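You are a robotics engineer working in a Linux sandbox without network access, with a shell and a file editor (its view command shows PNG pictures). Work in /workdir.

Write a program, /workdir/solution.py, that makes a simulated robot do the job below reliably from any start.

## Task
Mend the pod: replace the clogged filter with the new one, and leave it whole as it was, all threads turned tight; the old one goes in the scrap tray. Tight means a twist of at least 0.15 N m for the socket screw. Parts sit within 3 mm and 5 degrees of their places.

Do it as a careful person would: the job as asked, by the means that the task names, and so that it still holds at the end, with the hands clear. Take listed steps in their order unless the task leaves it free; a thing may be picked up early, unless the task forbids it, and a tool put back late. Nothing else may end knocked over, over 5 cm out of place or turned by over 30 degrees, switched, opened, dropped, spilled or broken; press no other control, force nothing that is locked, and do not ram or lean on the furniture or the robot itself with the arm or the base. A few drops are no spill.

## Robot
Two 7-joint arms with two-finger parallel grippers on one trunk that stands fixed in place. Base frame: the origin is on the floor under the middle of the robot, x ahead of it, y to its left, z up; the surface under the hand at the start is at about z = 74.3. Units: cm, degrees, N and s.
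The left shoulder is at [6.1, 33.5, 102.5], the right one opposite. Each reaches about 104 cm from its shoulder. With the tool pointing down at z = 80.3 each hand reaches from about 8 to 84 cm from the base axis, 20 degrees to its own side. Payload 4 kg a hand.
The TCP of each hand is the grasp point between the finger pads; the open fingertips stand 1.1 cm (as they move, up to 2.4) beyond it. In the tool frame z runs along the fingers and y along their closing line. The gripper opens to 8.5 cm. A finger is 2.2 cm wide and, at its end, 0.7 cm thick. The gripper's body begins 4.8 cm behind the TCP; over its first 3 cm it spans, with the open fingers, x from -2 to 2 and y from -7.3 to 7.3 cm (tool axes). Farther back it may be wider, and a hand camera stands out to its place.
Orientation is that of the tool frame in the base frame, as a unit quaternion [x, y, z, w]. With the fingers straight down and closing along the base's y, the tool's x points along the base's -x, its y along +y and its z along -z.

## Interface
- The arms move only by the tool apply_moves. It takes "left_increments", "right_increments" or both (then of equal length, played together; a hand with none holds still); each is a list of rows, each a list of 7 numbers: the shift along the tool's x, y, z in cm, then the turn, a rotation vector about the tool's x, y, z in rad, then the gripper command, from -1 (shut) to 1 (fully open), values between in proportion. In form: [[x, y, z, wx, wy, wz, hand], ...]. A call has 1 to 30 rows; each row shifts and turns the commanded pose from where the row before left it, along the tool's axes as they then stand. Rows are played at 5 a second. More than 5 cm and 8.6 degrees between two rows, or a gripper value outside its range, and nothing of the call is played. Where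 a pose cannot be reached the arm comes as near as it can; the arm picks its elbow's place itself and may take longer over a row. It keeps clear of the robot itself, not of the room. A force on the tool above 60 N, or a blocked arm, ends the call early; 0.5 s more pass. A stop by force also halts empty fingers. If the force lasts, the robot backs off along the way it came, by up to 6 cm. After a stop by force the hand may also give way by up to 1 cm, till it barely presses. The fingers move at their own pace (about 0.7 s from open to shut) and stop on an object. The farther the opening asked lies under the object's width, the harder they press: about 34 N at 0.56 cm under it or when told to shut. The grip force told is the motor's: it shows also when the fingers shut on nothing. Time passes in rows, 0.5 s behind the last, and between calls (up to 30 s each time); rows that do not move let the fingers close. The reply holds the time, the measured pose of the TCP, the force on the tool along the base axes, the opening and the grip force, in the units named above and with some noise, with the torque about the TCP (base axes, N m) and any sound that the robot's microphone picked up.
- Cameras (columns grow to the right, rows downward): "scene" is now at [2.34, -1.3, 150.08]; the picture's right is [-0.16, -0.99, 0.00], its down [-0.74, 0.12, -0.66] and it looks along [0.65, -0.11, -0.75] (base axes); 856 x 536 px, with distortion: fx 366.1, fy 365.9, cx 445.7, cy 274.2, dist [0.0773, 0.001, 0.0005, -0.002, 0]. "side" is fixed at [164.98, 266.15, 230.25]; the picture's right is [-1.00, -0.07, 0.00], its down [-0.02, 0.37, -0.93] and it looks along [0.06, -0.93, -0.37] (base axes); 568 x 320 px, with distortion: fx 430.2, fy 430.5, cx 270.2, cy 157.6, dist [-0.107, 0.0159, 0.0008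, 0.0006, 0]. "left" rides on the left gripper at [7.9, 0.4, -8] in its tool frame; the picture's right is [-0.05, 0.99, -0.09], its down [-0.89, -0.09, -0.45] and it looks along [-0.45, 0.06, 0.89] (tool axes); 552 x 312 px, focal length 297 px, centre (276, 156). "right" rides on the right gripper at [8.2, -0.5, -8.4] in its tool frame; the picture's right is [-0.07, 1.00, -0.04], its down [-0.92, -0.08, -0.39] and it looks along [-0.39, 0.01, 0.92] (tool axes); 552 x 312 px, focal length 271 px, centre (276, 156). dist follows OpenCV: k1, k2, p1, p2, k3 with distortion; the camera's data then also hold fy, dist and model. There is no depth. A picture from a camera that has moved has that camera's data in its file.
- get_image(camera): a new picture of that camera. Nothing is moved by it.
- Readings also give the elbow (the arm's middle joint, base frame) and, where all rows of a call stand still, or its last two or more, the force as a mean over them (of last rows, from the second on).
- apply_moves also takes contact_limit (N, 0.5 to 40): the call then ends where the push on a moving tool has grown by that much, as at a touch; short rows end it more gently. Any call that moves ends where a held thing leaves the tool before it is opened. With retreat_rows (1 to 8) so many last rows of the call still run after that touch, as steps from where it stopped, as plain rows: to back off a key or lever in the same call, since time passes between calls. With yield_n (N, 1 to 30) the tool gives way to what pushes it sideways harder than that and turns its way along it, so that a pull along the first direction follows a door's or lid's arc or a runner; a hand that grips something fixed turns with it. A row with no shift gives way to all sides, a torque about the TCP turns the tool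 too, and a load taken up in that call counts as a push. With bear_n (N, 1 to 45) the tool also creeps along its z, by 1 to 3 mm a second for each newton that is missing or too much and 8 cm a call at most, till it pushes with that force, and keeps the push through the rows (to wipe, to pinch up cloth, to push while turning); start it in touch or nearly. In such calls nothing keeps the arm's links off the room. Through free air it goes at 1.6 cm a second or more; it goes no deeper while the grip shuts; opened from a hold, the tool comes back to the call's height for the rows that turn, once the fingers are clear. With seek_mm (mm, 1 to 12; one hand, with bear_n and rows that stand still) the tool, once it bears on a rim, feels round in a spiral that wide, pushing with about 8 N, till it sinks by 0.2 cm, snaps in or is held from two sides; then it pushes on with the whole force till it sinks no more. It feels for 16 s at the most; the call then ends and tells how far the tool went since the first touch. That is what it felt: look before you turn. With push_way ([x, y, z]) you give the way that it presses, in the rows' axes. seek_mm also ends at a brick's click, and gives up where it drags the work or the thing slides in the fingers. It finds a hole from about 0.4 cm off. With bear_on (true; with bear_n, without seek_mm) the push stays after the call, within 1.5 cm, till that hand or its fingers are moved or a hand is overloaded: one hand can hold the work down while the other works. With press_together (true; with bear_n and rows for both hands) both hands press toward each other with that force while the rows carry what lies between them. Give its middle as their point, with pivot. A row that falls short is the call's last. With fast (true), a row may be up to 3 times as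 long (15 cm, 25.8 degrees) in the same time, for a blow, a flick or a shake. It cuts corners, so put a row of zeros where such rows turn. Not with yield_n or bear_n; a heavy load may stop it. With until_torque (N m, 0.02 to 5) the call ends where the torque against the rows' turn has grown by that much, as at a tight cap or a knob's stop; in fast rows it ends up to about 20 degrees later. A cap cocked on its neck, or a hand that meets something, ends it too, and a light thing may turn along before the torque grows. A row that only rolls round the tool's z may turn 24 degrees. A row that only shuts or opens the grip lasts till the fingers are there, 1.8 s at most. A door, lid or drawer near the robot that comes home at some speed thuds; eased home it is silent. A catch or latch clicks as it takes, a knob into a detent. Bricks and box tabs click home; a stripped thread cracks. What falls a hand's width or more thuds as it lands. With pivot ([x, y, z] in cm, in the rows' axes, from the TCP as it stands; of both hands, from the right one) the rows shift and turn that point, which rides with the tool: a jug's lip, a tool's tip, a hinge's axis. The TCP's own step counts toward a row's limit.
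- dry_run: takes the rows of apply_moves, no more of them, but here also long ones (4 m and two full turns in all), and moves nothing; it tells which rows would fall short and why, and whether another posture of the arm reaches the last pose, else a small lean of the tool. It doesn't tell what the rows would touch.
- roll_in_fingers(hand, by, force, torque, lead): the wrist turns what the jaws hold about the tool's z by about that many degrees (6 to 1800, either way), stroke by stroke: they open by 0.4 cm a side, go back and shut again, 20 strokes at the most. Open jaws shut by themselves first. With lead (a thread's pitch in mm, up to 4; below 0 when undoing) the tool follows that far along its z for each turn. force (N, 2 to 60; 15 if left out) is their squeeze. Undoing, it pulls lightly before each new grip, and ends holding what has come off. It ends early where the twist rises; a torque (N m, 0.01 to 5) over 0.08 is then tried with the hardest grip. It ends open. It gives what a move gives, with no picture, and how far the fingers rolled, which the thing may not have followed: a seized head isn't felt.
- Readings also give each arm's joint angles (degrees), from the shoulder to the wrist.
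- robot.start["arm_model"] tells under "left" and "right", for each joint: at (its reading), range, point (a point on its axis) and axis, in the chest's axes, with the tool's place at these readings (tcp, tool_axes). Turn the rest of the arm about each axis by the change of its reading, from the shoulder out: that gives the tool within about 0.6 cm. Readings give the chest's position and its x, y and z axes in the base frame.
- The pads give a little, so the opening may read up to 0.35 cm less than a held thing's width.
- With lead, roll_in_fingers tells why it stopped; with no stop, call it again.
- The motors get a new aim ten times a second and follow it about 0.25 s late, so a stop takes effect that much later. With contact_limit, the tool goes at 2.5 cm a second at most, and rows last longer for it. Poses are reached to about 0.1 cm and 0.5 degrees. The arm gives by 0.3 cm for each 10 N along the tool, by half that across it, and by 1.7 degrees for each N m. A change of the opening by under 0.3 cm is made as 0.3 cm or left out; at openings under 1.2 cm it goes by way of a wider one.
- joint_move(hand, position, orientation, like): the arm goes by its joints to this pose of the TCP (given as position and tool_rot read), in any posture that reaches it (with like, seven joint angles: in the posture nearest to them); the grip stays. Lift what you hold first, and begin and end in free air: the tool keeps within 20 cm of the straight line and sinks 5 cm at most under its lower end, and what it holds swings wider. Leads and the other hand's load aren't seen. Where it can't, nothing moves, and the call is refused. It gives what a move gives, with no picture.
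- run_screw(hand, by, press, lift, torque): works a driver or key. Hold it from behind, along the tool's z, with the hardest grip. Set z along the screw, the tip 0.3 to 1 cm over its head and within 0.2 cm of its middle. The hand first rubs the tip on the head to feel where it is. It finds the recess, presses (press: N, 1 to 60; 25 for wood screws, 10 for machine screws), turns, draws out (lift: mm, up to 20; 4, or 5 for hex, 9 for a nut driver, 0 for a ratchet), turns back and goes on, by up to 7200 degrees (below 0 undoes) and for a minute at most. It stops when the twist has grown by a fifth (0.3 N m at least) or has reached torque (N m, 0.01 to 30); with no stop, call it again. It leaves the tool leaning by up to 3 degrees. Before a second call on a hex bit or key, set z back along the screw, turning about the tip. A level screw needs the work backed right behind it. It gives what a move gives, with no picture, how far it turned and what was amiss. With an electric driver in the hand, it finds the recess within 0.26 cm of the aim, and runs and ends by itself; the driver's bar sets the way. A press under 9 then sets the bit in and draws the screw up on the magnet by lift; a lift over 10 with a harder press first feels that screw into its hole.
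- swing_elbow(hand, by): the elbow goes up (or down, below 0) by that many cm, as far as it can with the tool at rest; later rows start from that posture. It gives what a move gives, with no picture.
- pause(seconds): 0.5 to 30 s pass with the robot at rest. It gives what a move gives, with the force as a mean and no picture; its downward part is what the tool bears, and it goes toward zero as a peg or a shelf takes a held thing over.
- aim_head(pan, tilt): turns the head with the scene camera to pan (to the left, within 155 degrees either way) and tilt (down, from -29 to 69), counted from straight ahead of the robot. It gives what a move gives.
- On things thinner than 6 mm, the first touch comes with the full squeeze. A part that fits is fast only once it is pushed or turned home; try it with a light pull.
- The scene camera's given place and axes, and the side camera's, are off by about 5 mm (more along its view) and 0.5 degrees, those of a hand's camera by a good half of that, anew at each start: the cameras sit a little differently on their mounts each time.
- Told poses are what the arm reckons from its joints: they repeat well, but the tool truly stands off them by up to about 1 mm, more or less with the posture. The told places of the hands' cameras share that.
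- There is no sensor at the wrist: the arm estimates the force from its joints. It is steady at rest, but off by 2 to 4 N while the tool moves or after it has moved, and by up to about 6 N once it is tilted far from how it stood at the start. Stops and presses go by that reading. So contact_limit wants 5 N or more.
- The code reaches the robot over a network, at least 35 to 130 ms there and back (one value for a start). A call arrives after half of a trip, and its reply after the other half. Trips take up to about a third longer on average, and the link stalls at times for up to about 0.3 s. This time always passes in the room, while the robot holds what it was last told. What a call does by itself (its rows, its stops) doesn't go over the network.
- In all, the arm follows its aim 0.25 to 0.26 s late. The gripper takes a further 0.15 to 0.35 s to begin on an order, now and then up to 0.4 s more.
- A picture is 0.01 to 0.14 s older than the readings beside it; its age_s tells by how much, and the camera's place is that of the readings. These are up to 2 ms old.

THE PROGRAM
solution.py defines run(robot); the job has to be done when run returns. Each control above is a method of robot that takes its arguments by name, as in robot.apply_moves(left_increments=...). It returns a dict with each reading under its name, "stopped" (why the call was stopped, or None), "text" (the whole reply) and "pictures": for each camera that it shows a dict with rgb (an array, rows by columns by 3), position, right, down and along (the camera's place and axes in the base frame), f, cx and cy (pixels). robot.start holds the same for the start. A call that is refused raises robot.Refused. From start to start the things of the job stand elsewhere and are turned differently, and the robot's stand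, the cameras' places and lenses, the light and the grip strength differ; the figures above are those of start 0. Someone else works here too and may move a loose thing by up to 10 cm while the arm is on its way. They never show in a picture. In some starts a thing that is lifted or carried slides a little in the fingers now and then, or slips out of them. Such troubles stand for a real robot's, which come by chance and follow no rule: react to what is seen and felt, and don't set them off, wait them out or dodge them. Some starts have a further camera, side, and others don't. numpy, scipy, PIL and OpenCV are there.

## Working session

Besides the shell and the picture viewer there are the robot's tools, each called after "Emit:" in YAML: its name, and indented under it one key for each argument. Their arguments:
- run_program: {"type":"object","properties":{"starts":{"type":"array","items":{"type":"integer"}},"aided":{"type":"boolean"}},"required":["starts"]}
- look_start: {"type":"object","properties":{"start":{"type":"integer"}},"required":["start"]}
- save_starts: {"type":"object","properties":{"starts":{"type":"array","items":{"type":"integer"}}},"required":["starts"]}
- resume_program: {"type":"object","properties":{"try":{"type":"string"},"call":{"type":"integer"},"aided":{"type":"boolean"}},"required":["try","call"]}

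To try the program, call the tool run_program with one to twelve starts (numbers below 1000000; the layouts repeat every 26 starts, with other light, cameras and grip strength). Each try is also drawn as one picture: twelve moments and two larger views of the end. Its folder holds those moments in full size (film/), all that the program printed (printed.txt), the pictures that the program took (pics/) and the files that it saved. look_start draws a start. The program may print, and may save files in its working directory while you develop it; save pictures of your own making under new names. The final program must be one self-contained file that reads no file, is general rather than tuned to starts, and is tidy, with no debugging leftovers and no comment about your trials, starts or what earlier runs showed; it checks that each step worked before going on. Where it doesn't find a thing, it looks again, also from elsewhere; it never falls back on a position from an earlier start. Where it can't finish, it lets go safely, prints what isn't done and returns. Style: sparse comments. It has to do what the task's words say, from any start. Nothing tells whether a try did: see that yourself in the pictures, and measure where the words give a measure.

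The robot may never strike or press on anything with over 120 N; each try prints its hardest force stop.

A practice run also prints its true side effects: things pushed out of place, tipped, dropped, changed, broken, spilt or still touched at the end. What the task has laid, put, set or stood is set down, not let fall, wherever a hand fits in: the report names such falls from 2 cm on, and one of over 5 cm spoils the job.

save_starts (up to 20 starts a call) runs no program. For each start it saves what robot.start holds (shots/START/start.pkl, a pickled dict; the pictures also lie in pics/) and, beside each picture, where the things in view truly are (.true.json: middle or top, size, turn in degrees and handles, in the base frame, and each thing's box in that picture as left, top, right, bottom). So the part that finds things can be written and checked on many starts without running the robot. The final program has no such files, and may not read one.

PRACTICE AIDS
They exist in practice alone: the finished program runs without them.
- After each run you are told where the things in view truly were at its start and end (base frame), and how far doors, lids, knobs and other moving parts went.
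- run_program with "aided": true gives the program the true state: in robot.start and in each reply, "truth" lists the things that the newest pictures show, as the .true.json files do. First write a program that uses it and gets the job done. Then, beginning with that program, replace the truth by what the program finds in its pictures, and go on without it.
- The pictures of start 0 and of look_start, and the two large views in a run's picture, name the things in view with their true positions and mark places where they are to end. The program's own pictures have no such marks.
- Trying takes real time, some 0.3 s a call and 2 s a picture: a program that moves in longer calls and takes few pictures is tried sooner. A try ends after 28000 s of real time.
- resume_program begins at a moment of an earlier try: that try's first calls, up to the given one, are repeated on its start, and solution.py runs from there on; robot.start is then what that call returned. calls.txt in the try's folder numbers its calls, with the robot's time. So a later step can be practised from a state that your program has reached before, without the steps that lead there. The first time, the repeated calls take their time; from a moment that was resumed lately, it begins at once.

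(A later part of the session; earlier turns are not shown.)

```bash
            arm.bias, arm.aim = -error, shift(*-error) @ arm.aim

    def viewpoints(self, arm, point, distance, twists=(0,)):
        """Tool poses from which the arm's camera sees the point, with their strain, the easiest first."""
        bearing = np.degrees(np.arctan2(*(point - arm.shoulder)[1::-1]))
        poses = [upright(point, bearing) @ turn(Y * -lean) @ downward(twist) @ shift(*-carry(arm.camera, (0, -2.5, distance)))
                 for lean in range(0, 66, 5) for twist in twists]
        return sorted(((arm.strain(pose), pose) for pose in poses), key=lambda option: option[0])

    def nearest_arm(self, point):
        return min(self.arms, key=lambda arm: self.viewpoints(arm, point, 28)[0][0] + 0.5 * (arm is not self.arm))

    def look(self, point, distance, twists=(0, -30, 30)):
        if not self.arm.held:
            self.arm.opening = WIDE
        for farther in (0, 2, 4, 8):
            for strain, pose in self.viewpoints(self.arm, point, distance + farther, twists):
                if strain < np.inf and self.room(pose) > 1.2:
                    self.travel(pose)
                    return self.arm.view()
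        raise Mishap("there is no place to look from")

    def overview(self, pan):
        self.use(None)
        self.link.call("aim_head", pan=float(pan), tilt=50)
        view, pod = self.link.view("scene"), self.bench.pod
        if pod.pose is not None:
            view.screens = self.bench.obstacles(but=pod)
            seen = fit([view], pod.shape, view.slide(pod.shape, pod.pose, grid(3.5, 0.2))[1], (1, 1, 0, 0, 0, 0), reach=2)
            view.camera = pod.pose @ inv(seen) @ view.camera
        return view

    def search(self, thing):
        """Finds a thing: around where it was, then with the head, then from above all over the table."""
        bench = self.bench

        def seen_from_above(point):
            try:
                self.use(self.nearest_arm(point))
                return bench.spot(self.look(point, 34), thing)
            except Mishap:
                return False

        near = carry(bench.pod.pose, 7 * X) if thing.last_seen is None else np.r_[thing.last_seen[:2, 3], bench.table]
        points = sorted((np.array([x, y, bench.table]) for x in (54, 68, 82) for y in range(-50, 70, 28)),
                        key=lambda point: norm(point - near))
        if not (seen_from_above(near) or bench.spot(self.overview(near[1] * 0.7), thing)
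                or any(seen_from_above(point) for point in points)):
            raise Stuck(f"the {thing.name} is nowhere to be seen")

    def expect(self, thing, slack):
        """Checks with the hand's camera that the thing is where it should be, and finds it anew if not."""
        view, was = self.arm.view(), thing.pose
        if not self.bench.follow(view, thing):
            thing.lose()
            self.bench.spot(view, thing)
        if thing.pose is None or norm(carry(thing.pose - was, thing.shape.core), axis=1).max() > slack:
            raise Mishap(f"the {thing.name} is not where it should be")

    def strain(self, arm, pose):
        return (arm.strain(pose) + arm.strain(shift(z=HOVER) @ pose)) / 2

    def fits(self, thing, pose, opening):
        return all(self.bench.room(gripper(width), shift(z=z) @ pose, thing) > margin
                   for width, z, margin in ((opening - 1.6, 0, 0.08), (opening + 0.4, 0, 0.15), (opening, 2, 0.5),
                                            (opening, HOVER, 0.5)))

    def plan(self, thing, goals):
        """The easiest arm, grip and goal for taking the thing to one of the goals, if there are any."""
        options = []
        for arm, grip in product(self.arms, thing.grips):
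            cost = self.strain(arm, thing.pose @ grip.pose) + 0.6 * (arm is not self.arm)
            if cost < np.inf and self.fits(thing, thing.pose @ grip.pose, grip.opening):
                options += [(cost + self.strain(arm, goal @ grip.pose) + 0.5 * k / len(goals), arm, grip, goal)
                            for k, goal in enumerate(goals)]
        for cost, arm, grip, goal in sorted(options, key=lambda option: option[0])[:1500]:
            if cost < np.inf and self.fits(thing, goal @ grip.pose, grip.opening):
                note("plan", thing.name, arm.side, cost, *[np.r_[norm(a[0]), a[2]] for a in (arm.attitude(thing.pose @ grip.pose), arm.attitude(goal @ grip.pose))], place_of(goal))  #DEV
                return arm, grip
        return None

    def gauge(self, pose, tilts, reach):
        """Where the camera sees the held thing in the tool's frame; it can only slide and swing between the pads."""
        arm, view = self.arm, self.arm.view()
        shape, pads = arm.held.shape, arm.pose @ shift(z=tips(arm.width) - 1.2)
        view.screens = view.hands + self.bench.obstacles(but=arm.held)
        guesses = [arm.pose @ pose]
        offsets = grid(reach, 0.1)[:, [0, 2, 1]] @ pads[:3, :3].T
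        slid = (view.slide(shape, pads @ turn(Y * tilt) @ inv(pads) @ guesses[0], offsets, 1) for tilt in tilts)
        guesses += [guess for _, guess in sorted(slid, key=lambda g: -g[0])[:4]]
        fitted = [fit([view], shape, guess, (0.3, 0.02, 0.3, 0, 5, 0), pads, 4) for guess in guesses]
        score, seen = best_of((view.match(shape, seen) + 0.03 * (k == 0), seen) for k, seen in enumerate(fitted))
        note("gauge", [view.match(shape, seen) for seen in fitted], step_of(inv(pads) @ seen @ inv(guesses[0]) @ pads), show=(view, arm.held, seen))  #DEV
        return inv(arm.pose) @ seen

    def check_hold(self):
        """Corrects the hold if the thing has slid since it was taken. Returns whether it has."""
        arm = self.arm
        seen = self.gauge(arm.seen_hold, range(-24, 25, 6), 1.0)
        slid = norm(carry(seen - arm.seen_hold, arm.held.shape.core), axis=1).max() > 0.1
        if slid:
            note("SLID")  #DEV
            arm.hold, arm.seen_hold = seen @ inv(arm.seen_hold) @ arm.hold, seen
        note("hold", truth=(arm.held, arm.pose @ arm.hold))  #DEV
        return slid

    def take(self, thing, arm, grip):
        self.use(arm)
        arm.opening = grip.opening
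        self.travel(shift(z=HOVER) @ thing.pose @ grip.pose)
        self.expect(thing, 1.5)
        arm.move([shift(z=HOVER - 1) @ thing.pose @ grip.pose])
        arm.creep(thing.pose @ grip.pose)
        self.expect(thing, 0.5)
        arm.move([thing.pose @ grip.pose])
        arm.set_fingers(grip.squeeze)
        if abs(arm.width - grip.width) > 0.35 or arm.read("gripper_force") < 8:
            arm.set_fingers(grip.opening)
            raise Mishap(f"the fingers did not close on the {thing.name}")
        arm.held, arm.grip = thing, grip
        arm.hold = nudge(step_of(inv(arm.pose) @ thing.pose @ grip.pose) * (1, 0, 1, 0, 1, 0)) @ inv(grip.pose)
        arm.seen_hold = self.gauge(arm.hold, (), 0)
        arm.creep(shift(z=self.bench.clearing(thing, thing.pose) + 0.8) @ arm.aim, force=16)

    def put(self, goals):
        """Sets the held thing down at the easiest of the goals, lets go and checks that it has stayed there."""
        arm, thing = self.arm, self.arm.held
        for _ in range(3):
            costs = [self.strain(arm, goal @ inv(arm.hold)) + 0.5 * k / len(goals) for k, goal in enumerate(goals)]
            goal = next((goals[k] for k in np.argsort(costs)
                         if costs[k] < np.inf and self.fits(thing, goals[k] @ inv(arm.hold), arm.grip.opening)), None)
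            if goal is None:
                raise Mishap(f"the {thing.name} cannot be put there as it is held")
            height = self.bench.clearing(thing, goal)
            self.travel(shift(z=height + 1.2) @ goal @ inv(arm.hold))
            if not self.check_hold():
                break
        arm.lower(goal @ inv(arm.hold), height)
        note("put", thing.name, place_of(thing.pose) - place_of(goal))  #DEV
        arm.held, thing.pose = None, goal
        arm.play([shift(z=0.2) @ arm.aim])
        arm.set_fingers(arm.grip.opening)
        arm.move([shift(z=HOVER) @ arm.aim], stride=1.5)
        self.expect(thing, 0.4)

    def turned(self, thing, places):
        """The places, each in the turns about the vertical that make no difference to the thing."""
        return [turn_about(place_of(place), Z * yaw) @ place for place in places
                for yaw in (range(0, 360, 30) if thing.is_round else [0])]

    def stopovers(self, thing, near):
        """Lists of places to leave the thing for a while, the upright ones first."""
        if thing is self.bench.key:
            return [[thing.home]]
        return [self.turned(thing, self.bench.free_places(thing, rest, near)) for rest in thing.rests[:2]]

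    def recover(self):
        """Backs away upward after a mishap, and sets down what is still held."""
        arm = self.arm
        if arm is None:
            return
        with suppress(Mishap):
            arm.creep(shift(z=2) @ arm.aim)
        for places in self.stopovers(arm.held, place_of(arm.pose)) if arm.held else ():
            with suppress(Mishap):
                if arm.held:
                    self.put(places)
        if arm.held:
            self.let_go()

    def let_go(self):
        """Lowers the held thing, however it is held, until it touches down, and opens the fingers."""
        arm, thing = self.arm, self.arm.held
        with suppress(Mishap):
            for place in self.bench.free_places(thing, thing.rests[-1], place_of(arm.pose), 1):
                lowest = carry(thing.pose, thing.shape.corners)[:, 2].min()
                self.travel(shift(*(place - thing.pose)[:2, 3], self.bench.table + 3 - lowest) @ arm.aim)
        with suppress(Mishap):
            arm.creep(shift(z=self.bench.table - arm.aim[2, 3]) @ arm.aim)
        if arm.held:
            arm.held = None
            thing.lose()
        arm.set_fingers(arm.grip.opening)
        arm.play([shift(z=HOVER) @ arm.aim], stride=1.5)

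    def persist(self, step, *arguments, tries=6):
        for _ in range(tries):
            try:
                return step(*arguments)
            except Mishap as mishap:
                print(f"Trying again: {mishap}.")
                last = mishap
                self.recover()
        raise Stuck(last)

    def bring(self, thing, places):
        """Takes the thing to one of the places; where one grip won't do, by way of a place on the table."""
        for _ in range(4):
            if thing.pose is None:
                self.search(thing)
            goals = self.turned(thing, places())
            middle = np.array([52, np.clip(thing.pose[1, 3], -8, 8), self.bench.table])
            near = middle if tilt_of(thing.pose) < 10 else (middle + place_of(thing.pose)) / 2
            stages = chain([goals], (stop for _ in [0] for stop in self.stopovers(thing, near)))
            stage, plan = next(((stage, plan) for stage in stages if (plan := self.plan(thing, stage))), (None, None))
            if plan is None:
                thing.lose()
                raise Mishap(f"no hand can take the {thing.name} where it is")
            self.take(thing, *plan)
            self.put(stage)
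            if stage is goals:
                return
        raise Mishap(f"the {thing.name} cannot be brought to its place")
EOF
cat > src/g_job.py <<'EOF'
from f_handling import *
# ---------------------------------------------------------------- the screws

PLAY = 4  # of the key in a socket, to either side
TIGHT = 0.55  # N m: well over the 0.15 asked for, so that the twist stands clear of the reading's noise


class Screw:
    """One of the two screws in the plate, and how the key in the working hand drives it."""

    def __init__(self, handler, side):
        self.handler, self.side = handler, side
        self.top = self.hex = None
        self.undone, self.tight = 0.0, True

    def inspect(self):
        """Measures the place of the head and the turn of its socket from close by."""
        bench = self.handler.bench
        seat = bench.plate.pose @ shift(0, self.side * SCREW_Y, SCREW_TOP)
        view = self.handler.look(place_of(seat), 11.5)
        view.screens = view.hands + [(CLOSED_POD, bench.pod.pose)]
        fitted = [fit([view], SCREW, seat @ upright(rise * Z, yaw), (0.1, 0.1, 0.1, 0, 0, 20), reach=3)
                  for rise in (0, THREAD / 2, THREAD) for yaw in (0, 20, 40)]
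        score, pose = best_of((view.match(SCREW, pose), pose) for pose in fitted)
        note("screw", score, step_of(inv(seat) @ pose), show=(view, Thing("socket screw", SCREW, None), pose))  #DEV
        if score < SURE:
            raise Mishap("a screw does not show in its hole")
        self.top, self.hex = place_of(pose), yaw_of(pose)

    def sweep(self, arm, hold):
        """Cost and ends of the widest range of the key's yaw, a multiple of 60, in which the arm can work here."""
        poses = [upright(self.top + 0.6 * Z, yaw) @ inv(hold) for yaw in range(0, 360, 10)]
        strains = [arm.strain(pose) for pose in poses] * 2
        return min((max(strains[k:k + span // 10 + 1]) + 600 / span, 10 * k, 10 * k + span)
                   for span in (240, 180, 120, 60) for k in range(36))

    def key_at(self, depth, yaw, offset=0.0):
        return upright(self.top + offset - depth * Z, yaw) @ inv(self.handler.arm.hold)

    def arc(self, depth, start, end, step=8.3):
        return [self.key_at(depth, yaw) for yaw in np.linspace(start, end, int(abs(end - start) / step) + 2)[1:]]

    @property
    def tip(self):
        return place_of(self.handler.bench.key.pose)

    def approach(self, way):
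        """Brings the key over the screw after feeling the plate beside it. Returns the first yaw and the stroke's ends."""
        handler, arm, plate = self.handler, self.handler.arm, self.handler.bench.plate.pose
        beside = -1.6 * plate[:3, 0]
        for _ in range(3):
            cost, *ends = self.sweep(arm, arm.hold)
            if cost == np.inf:
                raise Mishap("the key cannot be turned as it is held")
            start, end = ends[::way]
            yaw = start + way * (way * (self.hex - start) % 60)
            if abs(end - yaw) < 20:
                yaw -= way * 60
            handler.travel(self.key_at(-2, yaw, beside))
            if not handler.check_hold():
                break
        head = self.top[2] - plate[2, 3] - FLANGE
        for push in (0.35, 0.7, 1.05):
            arm.play([self.key_at(head + push, yaw, beside)], stride=0.5)
            error = self.tip[2] - plate[2, 3] - FLANGE
            if error + push > 0.2:
                note("flange", error, start, end, yaw)  #DEV
                arm.hold = arm.hold @ shift(z=-error)
                arm.move([self.key_at(-0.6, yaw, beside), self.key_at(-0.5, yaw)], stride=0.6)
                return yaw, start, end
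        raise Mishap("the key does not meet the plate")

    def seat(self, yaw):
        """Pecks at the head, twisting a little, until the key has dropped into the socket."""
        arm, first = self.handler.arm, None
        for k, offset in enumerate(sunflower(36)):
            twist = 8 if k % 4 < 3 else 32
            peck = [self.key_at(depth, yaw, offset) for depth in (-0.25, SOCKET + 0.1)]
            wiggle = [self.key_at(SOCKET - 0.1, yaw + side * twist, offset) for side in (1, -1, 0)] + peck[1:]
            for poses in (peck, wiggle):
                arm.play(poses, stride=0.45)
                first = self.tip if first is None else first
                if self.tip[2] < self.top[2] - 0.6 * SOCKET:
                    note("seat", k, poses is wiggle, first - self.top, self.tip - self.top)  #DEV
                    self.top[:2] += (self.tip - first)[:2]
                    return
            arm.play(peck[:1])
        raise Mishap("the key does not go into the socket")

    def draw_out(self, yaw):
        """Lifts the key off the screw. Returns whether it had stayed in the socket, whose height it then notes."""
        rise = self.tip[2] + SOCKET - self.top[2]
        self.top[2] += rise * (rise < 0.3)
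        note("stroke", rise, self.rise, self.handler.arm.read("contact_force"), self.handler.arm.read("ft_torque"))  #DEV
        self.handler.arm.play([self.key_at(SOCKET, yaw), self.key_at(-0.45, yaw)], stride=0.5)
        return rise < 0.3

    def swing_back(self, end, start):
        self.handler.arm.move(self.arc(-0.45, end, start, 15), swing=16, stride=8, fast=True)

    @property
    def rise(self):
        return self.top[2] - self.handler.bench.plate.pose[2, 3] - SCREW_TOP

    def undo(self):
        """Turns the screw out of its thread; it stays in its hole in the plate."""
        arm = self.handler.arm
        yaw, start, end = self.approach(1)
        self.tight = False
        for _ in range(60):
            self.seat(yaw)
            whole = arm.play(self.arc(SOCKET + 0.1, yaw, end + PLAY))
            if self.draw_out(end) and whole:
                self.undone += end - yaw
            if self.free:
                arm.move([self.key_at(-2, end)])
                return
            self.swing_back(end, start)
            yaw = start
        raise Mishap("a screw does not come out")

    @property
    def free(self):
        turns = self.undone / 360 - THREAD / LEAD
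        return turns > 0.3 and self.rise > THREAD - 0.15 or turns > 2

    def tighten(self):
        """Turns the screw in until it holds against the key, and checks that its head is down."""
        arm = self.handler.arm
        yaw, start, end = self.approach(-1)
        for _ in range(int(9 * 360 / (start - end))):
            self.seat(yaw)
            idle = arm.read("ft_torque")[2]
            for _ in range(12):
                twist = arm.read("ft_torque")[2] - idle
                whole = arm.play(self.arc(SOCKET + 0.2, yaw, end - PLAY), until_torque=max(0.3, TIGHT - twist))
                yaw = end + wrap(yaw_of(self.handler.bench.key.pose) - end - 120) + 120
                loaded = arm.read("ft_torque")[2]
                note("twist", whole, yaw - end, loaded, idle)  #DEV
                if loaded - idle > TIGHT - 0.1:
                    arm.play([self.key_at(SOCKET + 0.1, yaw + PLAY + 1)])
                    self.tight = loaded - arm.read("ft_torque")[2] > TIGHT - 0.15
                    note("eased", arm.read("ft_torque")[2])  #DEV
                if self.tight or whole:
                    break
            yaw = yaw + PLAY + 1 if self.tight else end
            self.tight &= self.draw_out(yaw)
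            if self.tight:
                arm.move([self.key_at(-2, yaw)])
                break
            self.swing_back(end, start)
            yaw = start
        if not self.tight or self.rise > 0.2:
            self.undone = 0
            self.undo()
            raise Mishap("a screw did not run down tight")


# ---------------------------------------------------------------- the job

class Job:
    def __init__(self, robot):
        self.handler = Handler(robot)
        self.bench = self.handler.bench
        self.screws = [Screw(self.handler, side) for side in (1, -1)]

    def on_pod(self, z):
        return self.bench.pod.pose @ shift(z=z)

    def find_things(self):
        handler, bench = self.handler, self.bench
        for arm in handler.arms:
            arm.unfold()
        if not any(bench.spot(handler.overview(pan), bench.pod) for pan in (8, -20, 35)):
            raise Stuck("the pod is nowhere to be seen")
        handler.use(handler.nearest_arm(place_of(bench.pod.pose)))
        view = handler.overview(0.7 * bench.pod.pose[1, 3])
        bench.pod.shape = BODY
        for thing, z in ((bench.old, FILTER_SEAT), (bench.valve, VALVE_SEAT), (bench.plate, PLATE_SEAT)):
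            thing.pose = self.on_pod(z)
        missing = [thing for thing in (bench.key, bench.rack, bench.tray, bench.new) if not bench.spot(view, thing)]
        bench.survey(view)
        for thing in missing:
            handler.search(thing)

    def find_key_home(self):
        handler, rack, key = self.handler, self.bench.rack, self.bench.key
        for thing in (rack, key):
            if thing.pose is None:
                handler.search(thing)
        handler.use(handler.nearest_arm(place_of(rack.pose)))
        for distance, slack in ((26, 3), (19, 0.5)):
            handler.look(carry(rack.pose, 5 * Z), distance)
            handler.expect(rack, slack)
            key.home = min((rack.pose @ shift(0, y, RACK_FLOOR) for y in RACK_HOLES),
                           key=lambda hole: norm(place_of(hole - key.pose)))
            key.pose = upright(place_of(key.home), yaw_of(key.pose))
        handler.expect(key, 1)
        key.home = upright(place_of(key.home), yaw_of(key.pose))

    def take_key(self, screws):
        handler, key = self.handler, self.bench.key
        if key.pose is None or tilt_of(key.pose) > 10:
            handler.bring(key, lambda: [key.home])
        for screw in screws[::-1]:
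            handler.use(handler.nearest_arm(place_of(key.pose)))
            screw.inspect()
        cost, arm, grip = min(((handler.strain(arm, key.pose @ grip.pose)
                                + sum(screw.sweep(arm, inv(grip.pose))[0] for screw in screws), arm, grip)
                               for arm, grip in product(handler.arms, KEY_GRIPS)), key=lambda option: option[0])
        if cost == np.inf:
            raise Stuck("no arm reaches both the key and the screws")
        note("key plan", cost, arm.attitude(key.pose @ grip.pose))  #DEV
        handler.take(key, arm, grip)

    def drive(self, screws, action):
        key = self.bench.key
        if screws:
            self.take_key(screws)
            for screw in screws:
                action(screw)
            self.handler.put([key.home])
        elif key.pose is None or tilt_of(key.pose) > 10:
            self.handler.bring(key, lambda: [key.home])

    def undo_screws(self):
        self.drive([screw for screw in self.screws if not screw.free], Screw.undo)

    def tighten_screws(self):
        self.drive([screw for screw in self.screws if not screw.tight], Screw.tighten)

    def set_aside(self, thing):
        self.handler.bring(thing, lambda: self.bench.free_places(thing, np.eye(4), place_of(self.bench.pod.pose)))

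    def scrap(self):
        handler, tray = self.handler, self.bench.tray
        tray.lose()
        handler.search(tray)
        handler.bring(self.bench.old, lambda: [tray.pose @ shift(z=TRAY_FLOOR)])

    def fit_in(self, thing, z):
        self.handler.bring(thing, lambda: [self.on_pod(z)])

    def steps(self):
        bench = self.bench
        return [("find the parts", self.find_things),
                ("find the key's place", self.find_key_home),
                ("undo the screws", self.undo_screws),
                ("take off the suction plate", self.set_aside, bench.plate),
                ("take off the touch valve", self.set_aside, bench.valve),
                ("put the clogged filter in the scrap tray", self.scrap),
                ("fit the new filter", self.fit_in, bench.new, FILTER_SEAT),
                ("fit the touch valve", self.fit_in, bench.valve, VALVE_SEAT),
                ("fit the suction plate", self.fit_in, bench.plate, PLATE_SEAT),
                ("tighten the screws and put the key back", self.tighten_screws)]


def run(robot):
    robot = dev_start(robot)  #DEV
    job = Job(robot)
    steps = job.steps()
    try:
        while steps:
            note("STEP", steps[0][0], job=job)  #DEV
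            job.handler.persist(*steps[0][1:])
            del steps[0]
        print("The pod is mended.")
    except (Stuck, robot.Refused) as reason:
        print(f"Stopped: {reason}. Not done: {'; '.join(step[0] for step in steps)}.")
        with suppress(Stuck, robot.Refused):
            job.handler.recover()
    with suppress(Mishap, robot.Refused):
        job.handler.use(None)
    dev_end(job)  #DEV
EOF
cat > src/z_dev.py <<'EOF'
import pickle, sys, time, builtins
np.set_printoptions(suppress=True, precision=2, linewidth=200)
D = dict(robot=None, log=None, t=0, n=0, truth=[], shot=0)
def fmt(a):
    if isinstance(a, (float, np.floating)): return f"{a:.2f}"
    if isinstance(a, (list, tuple)): return "[" + " ".join(map(fmt, a)) + "]"
    if isinstance(a, np.ndarray): return fmt(a.tolist())
    return str(a)
class Spy:
    def __init__(s, r): s.r = r; s.start = r.start; s.Refused = r.Refused
    def __getattr__(s, k):
        if k.startswith('__'): raise AttributeError(k)
        def f(**kw):
            out = getattr(s.r, k)(**kw); D['n'] += 1; D['t'] = out.get('t', D['t'])
            if k == 'get_image': D['truth'] = out.get('truth') or []
            return out
        return f
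    def __getstate__(s): return {}
def dev_start(robot):
    D['log'] = open('log.txt', 'w', buffering=1); D['trace'] = open('trace.txt', 'w', buffering=1); D['t0'] = time.process_time()
    return Spy(robot)
def dev_end(job): print('t', D['t'], 'calls', D['n'], 'cpu', round(time.process_time() - D['t0']))
def print(*a):
    builtins.print(*a)
    if D['log']: builtins.print('PRINT', D['n'], *a, file=D['log'])
MID = {'hex key': 5.7, 'suction plate': 1.65, 'touch valve': 1.4, 'clogged filter': 1.5, 'new filter': 1.5, 'socket screw': -1.05, 'scrap tray': 1.5, 'pod': 7.85}
def versus(thing, pose):
    if pose is None or thing.name not in MID: return ''
    c = carry(pose, MID[thing.name] * Z); name = 'suction plate' if thing.name == 'pod' else thing.name
    T = [t for t in D['truth'] if t['name'].endswith(name) and 'centre' in t]
    if not T: return f' at {fmt(c)} tilt {tilt_of(pose):.1f}'
    t = min(T, key=lambda t: norm(c - t['centre']))
    return f" ERR {fmt(c - t['centre'])} yaw {yaw_of(pose):.1f}/{t['yaw'] + 90} tilt {tilt_of(pose):.1f}/{t['tilt']}"
def note(*a, show=None, truth=None, job=None):
    s = ' '.join(map(fmt, a))
    if show:
        view, thing, pose = show; s += versus(thing, pose)
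        if D['log']:
            D['shot'] += 1; s += f" #{D['shot']}"; v = copy(view); v.image = None; v.grains = {}
            v.rgb = cv2.imencode('.png', view.rgb)[1]
            plain = lambda L: [(sh.__dict__, p) for sh, p in L]
            v.screens, v.hands = plain(view.screens), plain(view.hands)
            pickle.dump(dict(view=v.__dict__, name=thing.name, shape=thing.shape.__dict__, pose=pose, was=thing.pose, truth=D['truth'], text=s), open(f"s{D['shot']:03}.pkl", 'wb'))
    if truth: s += versus(*truth)
    builtins.print(D['n'], D['t'], s, file=D['log'] or sys.stdout)
def trace(arm, options):
    r = arm.link.reply
    ex = [x for x in r['text'].split('\n') if not x.startswith(('t:', 'left_', 'right_', 'chest', 'head', 'left joints', 'right joints'))]
    builtins.print(D['n'], D['t'], sys._getframe(2).f_code.co_name, sys._getframe(3).f_code.co_name, arm.side[0], fmt(place_of(arm.pose)), 'd', fmt(place_of(arm.pose) - place_of(arm.aim)), fmt(turn_of(arm.pose @ inv(arm.aim))), 'F', arm.read('contact_force'), arm.read('ft_torque')[2], 'w', arm.read('gripper_width'), arm.read('gripper_force'), [round(q) for q in arm.read('joint angles')], ex or '', file=D['trace'])
    if ex: note('reply', sys._getframe(2).f_code.co_name, [x[:150] for x in ex])
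EOF
cat > build.py <<'EOF'
import glob,re,sys
final='final' in sys.argv
out=''
for f in sorted(glob.glob('/workdir/src/[a-h]_*.py')):
    s=re.sub(r'^from [a-h]_\w+ import \*\n','',open(f).read(),flags=re.M)
    out+=('\n\n' if out else '')+s
if final: out=''.join(l for l in out.splitlines(True) if '#DEV' not in l)
else:
    out+='\n\n'+open('/workdir/src/z_dev.py').read()
    for a in sys.argv[1:]: out+='\n'+open(a).read()
open('/workdir/solution.py','w').write(out)
print(len(out.splitlines()),'lines')
EOF
sed -i 's/^from functools import cache/from contextlib import suppress\nfrom copy import copy\nfrom functools import cache/; s/^from itertools import product/from itertools import chain, product/' src/a_geometry.py
python3 build.py
cat > t_find.py <<'EOF'
import dev
from dev import RUNS,load,tru,podpose,calib,toolpose,draw,sheet,time
import solution as S
from solution import *
out=[]; S.note=lambda *a,**k: out.append(fmt(a[2]) if a[0] in('spot','follow') else fmt(a[1:]))
def hv(s,n,cal=True):
    Dd=load(RUNS[s],n); P=Dd['pic']; side=min(('left','right'),key=lambda k:norm(np.array(Dd['last'][k+'_position'])-P['position']))
    v=View(P); v.hands=[(fingers(8.5),toolpose(Dd['last'],side))]
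    if cal: v.camera=v.camera@calib(s,side)
    return v
ims=[]
for s,d in RUNS.items():
    t0=time.time(); b=Bench(); v=View(load(d,'scene')['pic']); P=podpose(s); out.clear()
    b.spot(v,b.pod); out.append(fmt(step_of(inv(P)@b.pod.pose)[[0,1,5]])); b.pod.pose=P; b.table=P[2,3]
    seen = fit([v], CLOSED_POD, v.slide(CLOSED_POD, P, grid(3.5, 0.2))[1], (1, 1, 0, 0, 0, 0), reach=2); v.camera=P@inv(seen)@v.camera
    TT={b.key:tru(s,'tee handle hex key')['centre'],b.rack:carry(P,[-.5,26,0]),b.tray:tru(s,'scrap tray')['centre'],b.new:tru(s,'new filter')['centre']}
    for t,c in TT.items():
        out.append('|'+t.name[:4]); ok=b.spot(v,t)
        if t is b.tray: out.pop(); out.append(fmt(np.sort(np.ptp(t.shape.corners,axis=0)[:2])-np.sort(tru(s,'scrap tray')['size'][:2])))
        out.append(fmt((place_of(t.pose)-c)[:2]) if ok else 'MISS')
    b.survey(v); L=tru(s,'vacuum pod leaflet'); LP=upright([*L['centre'][:2],b.table],L['yaw']+90)@shift(-L['size'][1]/2)
    out.append('|leaf '+(fmt(step_of(inv(LP)@b.leaflet.pose)[[0,1,5]]) if b.leaflet.pose is not None else 'none %.0f'%LP[0,3]))
    builtins.print(s,*out,round(time.time()-t0,1)); out.clear()
    b.plate.pose=b.free_places(b.plate,np.eye(4),place_of(P))[0]; b.valve.pose=b.free_places(b.valve,np.eye(4),place_of(P))[0]
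    v.screens=[]; ims.append(draw(v,b.obstacles(),1.1,(410,300),str(s))); b.plate.pose=b.valve.pose=None
    for t,n in((b.rack,'rack0'),(b.key,'rack0'),(b.tray,'tray0'),(b.new,'fil0')):
        w=hv(s,n); out.append('|'+t.name[:4])
        if t.pose is not None and t is not b.key: b.follow(w,t); out.append(fmt((place_of(t.pose)-TT[t])[:2]))
        ok=b.spot(w,t)
        if t is b.tray: out.pop(); b.follow(w,t)
        out.append(fmt((place_of(t.pose)-TT[t])[:2]) if ok else 'MISS')
    builtins.print('    ',*out,round(time.time()-t0,1))
sheet(ims,4)
EOF
python3 t_find.py
```

```text
1387 lines
1 [0 0.45 0.63] [-0.78 -0.49 0.18] |hex  [0.44 0.45 0.53] [0.19 -0.22] |rack [0 0.80] [0.12 -0.17] |scra [-0.58 -0.53] [0.18 0.16] |new  [0.48 0.51 0.52] [4.33 0.71] |leaf [-0.10 -0.06 -0.31] 2.1
     |rack 0.85 [0.03 0.02] [0.24 0.44 0.85] [0.03 0.01] |hex  [0.32 0.39 0.81] [0.03 0.06] |scra 0.70 [-0.16 0.24] 0.79 [-0.07 -0.02] |new  0.20 [4.33 0.71] [0.44 0.77 0.84] [0.08 -0.10] 3.2
10 [0.43 0.49 0.59] [0.61 1.18 -0.04] |hex  [0.33 0.41 0.58] [-0.02 0.55] |rack [0.32 0.33 0.81] [-0.10 0.40] |scra [-0.11 -0.15] [-0.38 -0.60] |new  [0.57 0.62 0.63] [-1.71 0.05] |leaf [0.51 6.62 -2.70] 2.7
     |rack 0.79 [-0.05 -0.04] [0.20 0.28 0.79] [-0.05 -0.04] |hex  [0.38 0.52 0.83] [-0.07 -0.08] |scra 0.78 [-0.15 -0.20] 0.80 [-0.14 -0.16] |new  0.31 [-1.71 0.05] [0.37 0.66 0.73] [-0.06 -0.09] 3.9
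0 [0 0.49 0.60] [-0.37 0.62 -0.45] |hex  [0.39 0.43 0.49] [0.23 -0.18] |rack [0.42 0.46 0.75] [0.15 -0.12] |scra [-0.09 -0.76] [0.05 0.08] |new  [0.23 0.29 0.43] [0.20 -0.09] |leaf none 82 2.1
     |rack 0.79 [0.02 0.02] [0.02 0.30 0.79] [0.02 0.02] |hex  [0.28 0.35 0.82] [0.01 0.01] |scra 0.77 [0.12 -0.06] 0.76 [0.06 -0.13] |new  0.77 [0.26 -0.08] [0.62 0.77 0.89] [0.16 -0.13] 4.0
11 [0 0.48 0.66] [-0.80 -0.41 -0.63] |hex  [0.44 0.49 0.55] [0.32 -0.05] |rack [0.26 0.36 0.81] [0.21 -0.08] |scra [-0.67 -0.67] [-0.26 0.23] |new  [0.30 0.32 0.42] [-0.46 -107.78] |leaf [0.30 -0.12 -0.03] 2.1
     |rack 0.92 [0.03 0.02] [0 0.92] [0.03 0.02] |hex  [0.39 0.55 0.80] [-0.02 0.13] |scra 0.73 [-0.08 0.29] 0.81 [-0.03 -0.01] |new  0.00 [-0.46 -107.78] [0.42 0.68 0.92] [0.05 -0.08] 3.0
12 [0 0.45 0.58] [0.99 -0.24 0.08] |hex  [0.37 0.38 0.54] [0.01 -0.05] |rack [0 0.18 0.77] [0.08 -0.01] |scra [-0.53 -0.25] [0.12 0.01] |new  [0.45 0.50 0.67] [0.11 0.06] |leaf [0.61 -0.94 0.61] 1.9
     |rack 0.80 [0.00 -0.07] [0.28 0.40 0.80] [0.00 -0.07] |hex  [0.33 0.45 0.80] [-0.03 -0.06] |scra 0.66 [0.12 0.13] 0.74 [0.21 -0.09] |new  0.81 [-0.02 0.05] [0.38 0.78 0.81] [-0.02 0.05] 3.3
13 [0 0.31 0.61] [-0.01 -0.26 -0.38] |hex  [0.40 0.41 0.53] [0.51 -0.03] |rack [0.32 0.68 0.69] [0.20 -0.01] |scra [-0.35 -0.25] [0.07 0.07] |new  [0.24 0.25 0.34] MISS |leaf [-0.16 -0.31 -0.77] 1.5
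     |rack 0.71 [-0.04 0.05] [0.13 0.18 0.71] [-0.04 0.05] |hex  [0.41 0.42 0.68] [0.10 -0.06] |scra 0.77 [0.13 0.03] 0.73 [0.03 -0.08] |new  [0.38 0.69 0.93] [0.01 -0.16] 2.4
14 [0 0.55 0.65] [-0.98 0.33 -0.12] |hex  [0.38 0.40 0.57] [0.18 -0.07] |rack [0.27 0.34 0.79] [0.14 -0.03] |scra [-0.38 -0.34] [0.08 0.27] |new  [0.14 0.31 0.33] MISS |leaf [0.68 -0.38 0.73] 1.5
     |rack 0.85 [0.01 0.01] [0.40 0.42 0.85] [0.01 0.01] |hex  [0.32 0.44 0.77] [0.03 0.05] |scra 0.76 [-0.08 0.02] 0.78 [-0.01 -0.08] |new  [0.52 0.71 0.92] [0.07 -0.06] 2.6
15 [0 0.51 0.56] [-2.09 0.13 -1.15] |hex  [0.43 0.46 0.54] [0.31 -0.24] |rack [0 0.39 0.73] [0.25 -0.11] |scra [-0.51 -0.50] [0.40 0.48] |new  [0] MISS |leaf [0.28 2.42 -1.06] 1.2
     |rack 0.85 [0.05 0.01] [0 0.42 0.85] [0.05 0.01] |hex  [0.29 0.46 0.77] [0.06 0.07] |scra 0.71 [0.08 0.06] 0.71 [0.09 0.06] |new  [0.30 0.71 0.91] [0.09 -0.00] 2.1
2 [0.53 0.59 0.60] [-0.63 -0.91 -0.22] |hex  [0.42 0.44 0.51] [0.30 -0.41] |rack [0.35 0.37 0.76] [0.26 -0.18] |scra [-0.66 -0.55] [0.06 0.71] |new  [0.45 0.46 0.62] [-0.12 0.41] |leaf [0.48 -0.36 0.21] 2.6
     |rack 0.71 [0.02 -0.02] [0 0.71] [0.02 -0.02] |hex  [0.39 0.55 0.79] [0.00 0.00] |scra 0.72 [0.19 0.32] 0.80 [-0.05 -0.00] |new  0.82 [-0.03 -0.03] [0.37 0.82 0.83] [0.02 -0.30] 3.8
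3 [0 0.65] [-1.30 -1.21 -0.71] |hex  [0.43 0.45 0.54] [0.38 -0.03] |rack [0.19 0.32 0.82] [0.42 -0.01] |scra [-0.53 -0.13] [-0.02 0.05] |new  [0.50 0.56 0.73] [-0.09 -0.16] |leaf none 80 2.0
     |rack 0.88 [0.23 0.03] [0 0.43 0.88] [0.23 0.03] |hex  [0.42 0.84 0.85] [0.04 0.02] |scra 0.74 [-0.08 0.27] 0.81 [-0.21 0.18] |new  0.90 [-0.14 0.20] [0.60 0.77 0.90] [-0.14 0.20] 3.5
4 [0 0.48 0.66] [-0.79 -0.34 -0.06] |hex  [0.42 0.45 0.53] [0.12 0.19] |rack [0.28 0.32 0.74] [-0.02 0.09] |scra [0.02 -0.41] [0.20 -0.03] |new  [0.50 0.58 0.69] [0.13 0.18] |leaf [0.54 -1.33 1.26] 2.2
     |rack 0.79 [-0.01 0.07] [0.26 0.44 0.79] [-0.01 0.07] |hex  [0.31 0.33 0.77] [0.02 0.10] |scra 0.70 [-0.28 0.07] 0.77 [-0.20 0.24] |new  0.84 [0.16 0.04] [0.35 0.80 0.84] [0.16 0.04] 3.6
5 [0 0.58] [-0.24 0.33 -0.09] |hex  [0.42 0.46 0.52] [0.20 -0.10] |rack [0.17 0.31 0.77] [0.21 -0.09] |scra [-0.58 -0.72] [0.13 0.02] |new  [0.43 0.48 0.59] [1.55 -116.07] |leaf [0.47 0.08 0.06] 2.2
     |rack 0.77 [0.04 0.06] [0 0.31 0.77] [0.04 0.06] |hex  [0.39 0.43 0.80] [0.00 0.07] |scra 0.76 [-0.14 -0.34] 0.71 [0.04 -0.38] |new  0.00 [1.55 -116.07] [0.31 0.68 0.94] [-0.03 0.00] 3.3
7 [0 0.56 0.62] [-1.11 0.41 -0.07] |hex  [0.43 0.45 0.52] [-0.04 0.22] |rack [0 0.31 0.78] [-0.07 0.11] |scra [-0.54 0.09] [0.20 -0.18] |new  [0.56 0.57 0.58] [4.14 1.52] |leaf [0.19 0.01 0.66] 2.0
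     |rack 0.80 [0.06 -0.01] [0 0.80] [0.06 -0.01] |hex  [0.29 0.31 0.81] [0.01 0.07] |scra 0.71 [0.06 -0.01] 0.73 [0.05 -0.01] |new  0.00 [4.14 1.52] [0.35 0.71 0.93] [0.10 0.02] 3.2
9 [0.31 0.48 0.60] [-1.82 0.82 0.38] |hex  [0.41 0.45 0.54] [-0.08 -0.22] |rack [0.43 0.57 0.81] [-0.14 -0.11] |scra [-0.68 -0.67] [0.33 0.42] |new  [0.55 0.57 0.70] [-0.03 0.03] |leaf [0.66 0.69 -0.61] 2.5
     |rack 0.75 [-0.01 -0.03] [0.39 0.44 0.75] [-0.01 -0.03] |hex  [0.37 0.43 0.78] [0.08 -0.01] |scra 0.69 [0.02 -0.00] 0.82 [0.01 0.05] |new  0.82 [-0.01 -0.02] [0.38 0.79 0.82] [-0.01 -0.02] 4.2
```

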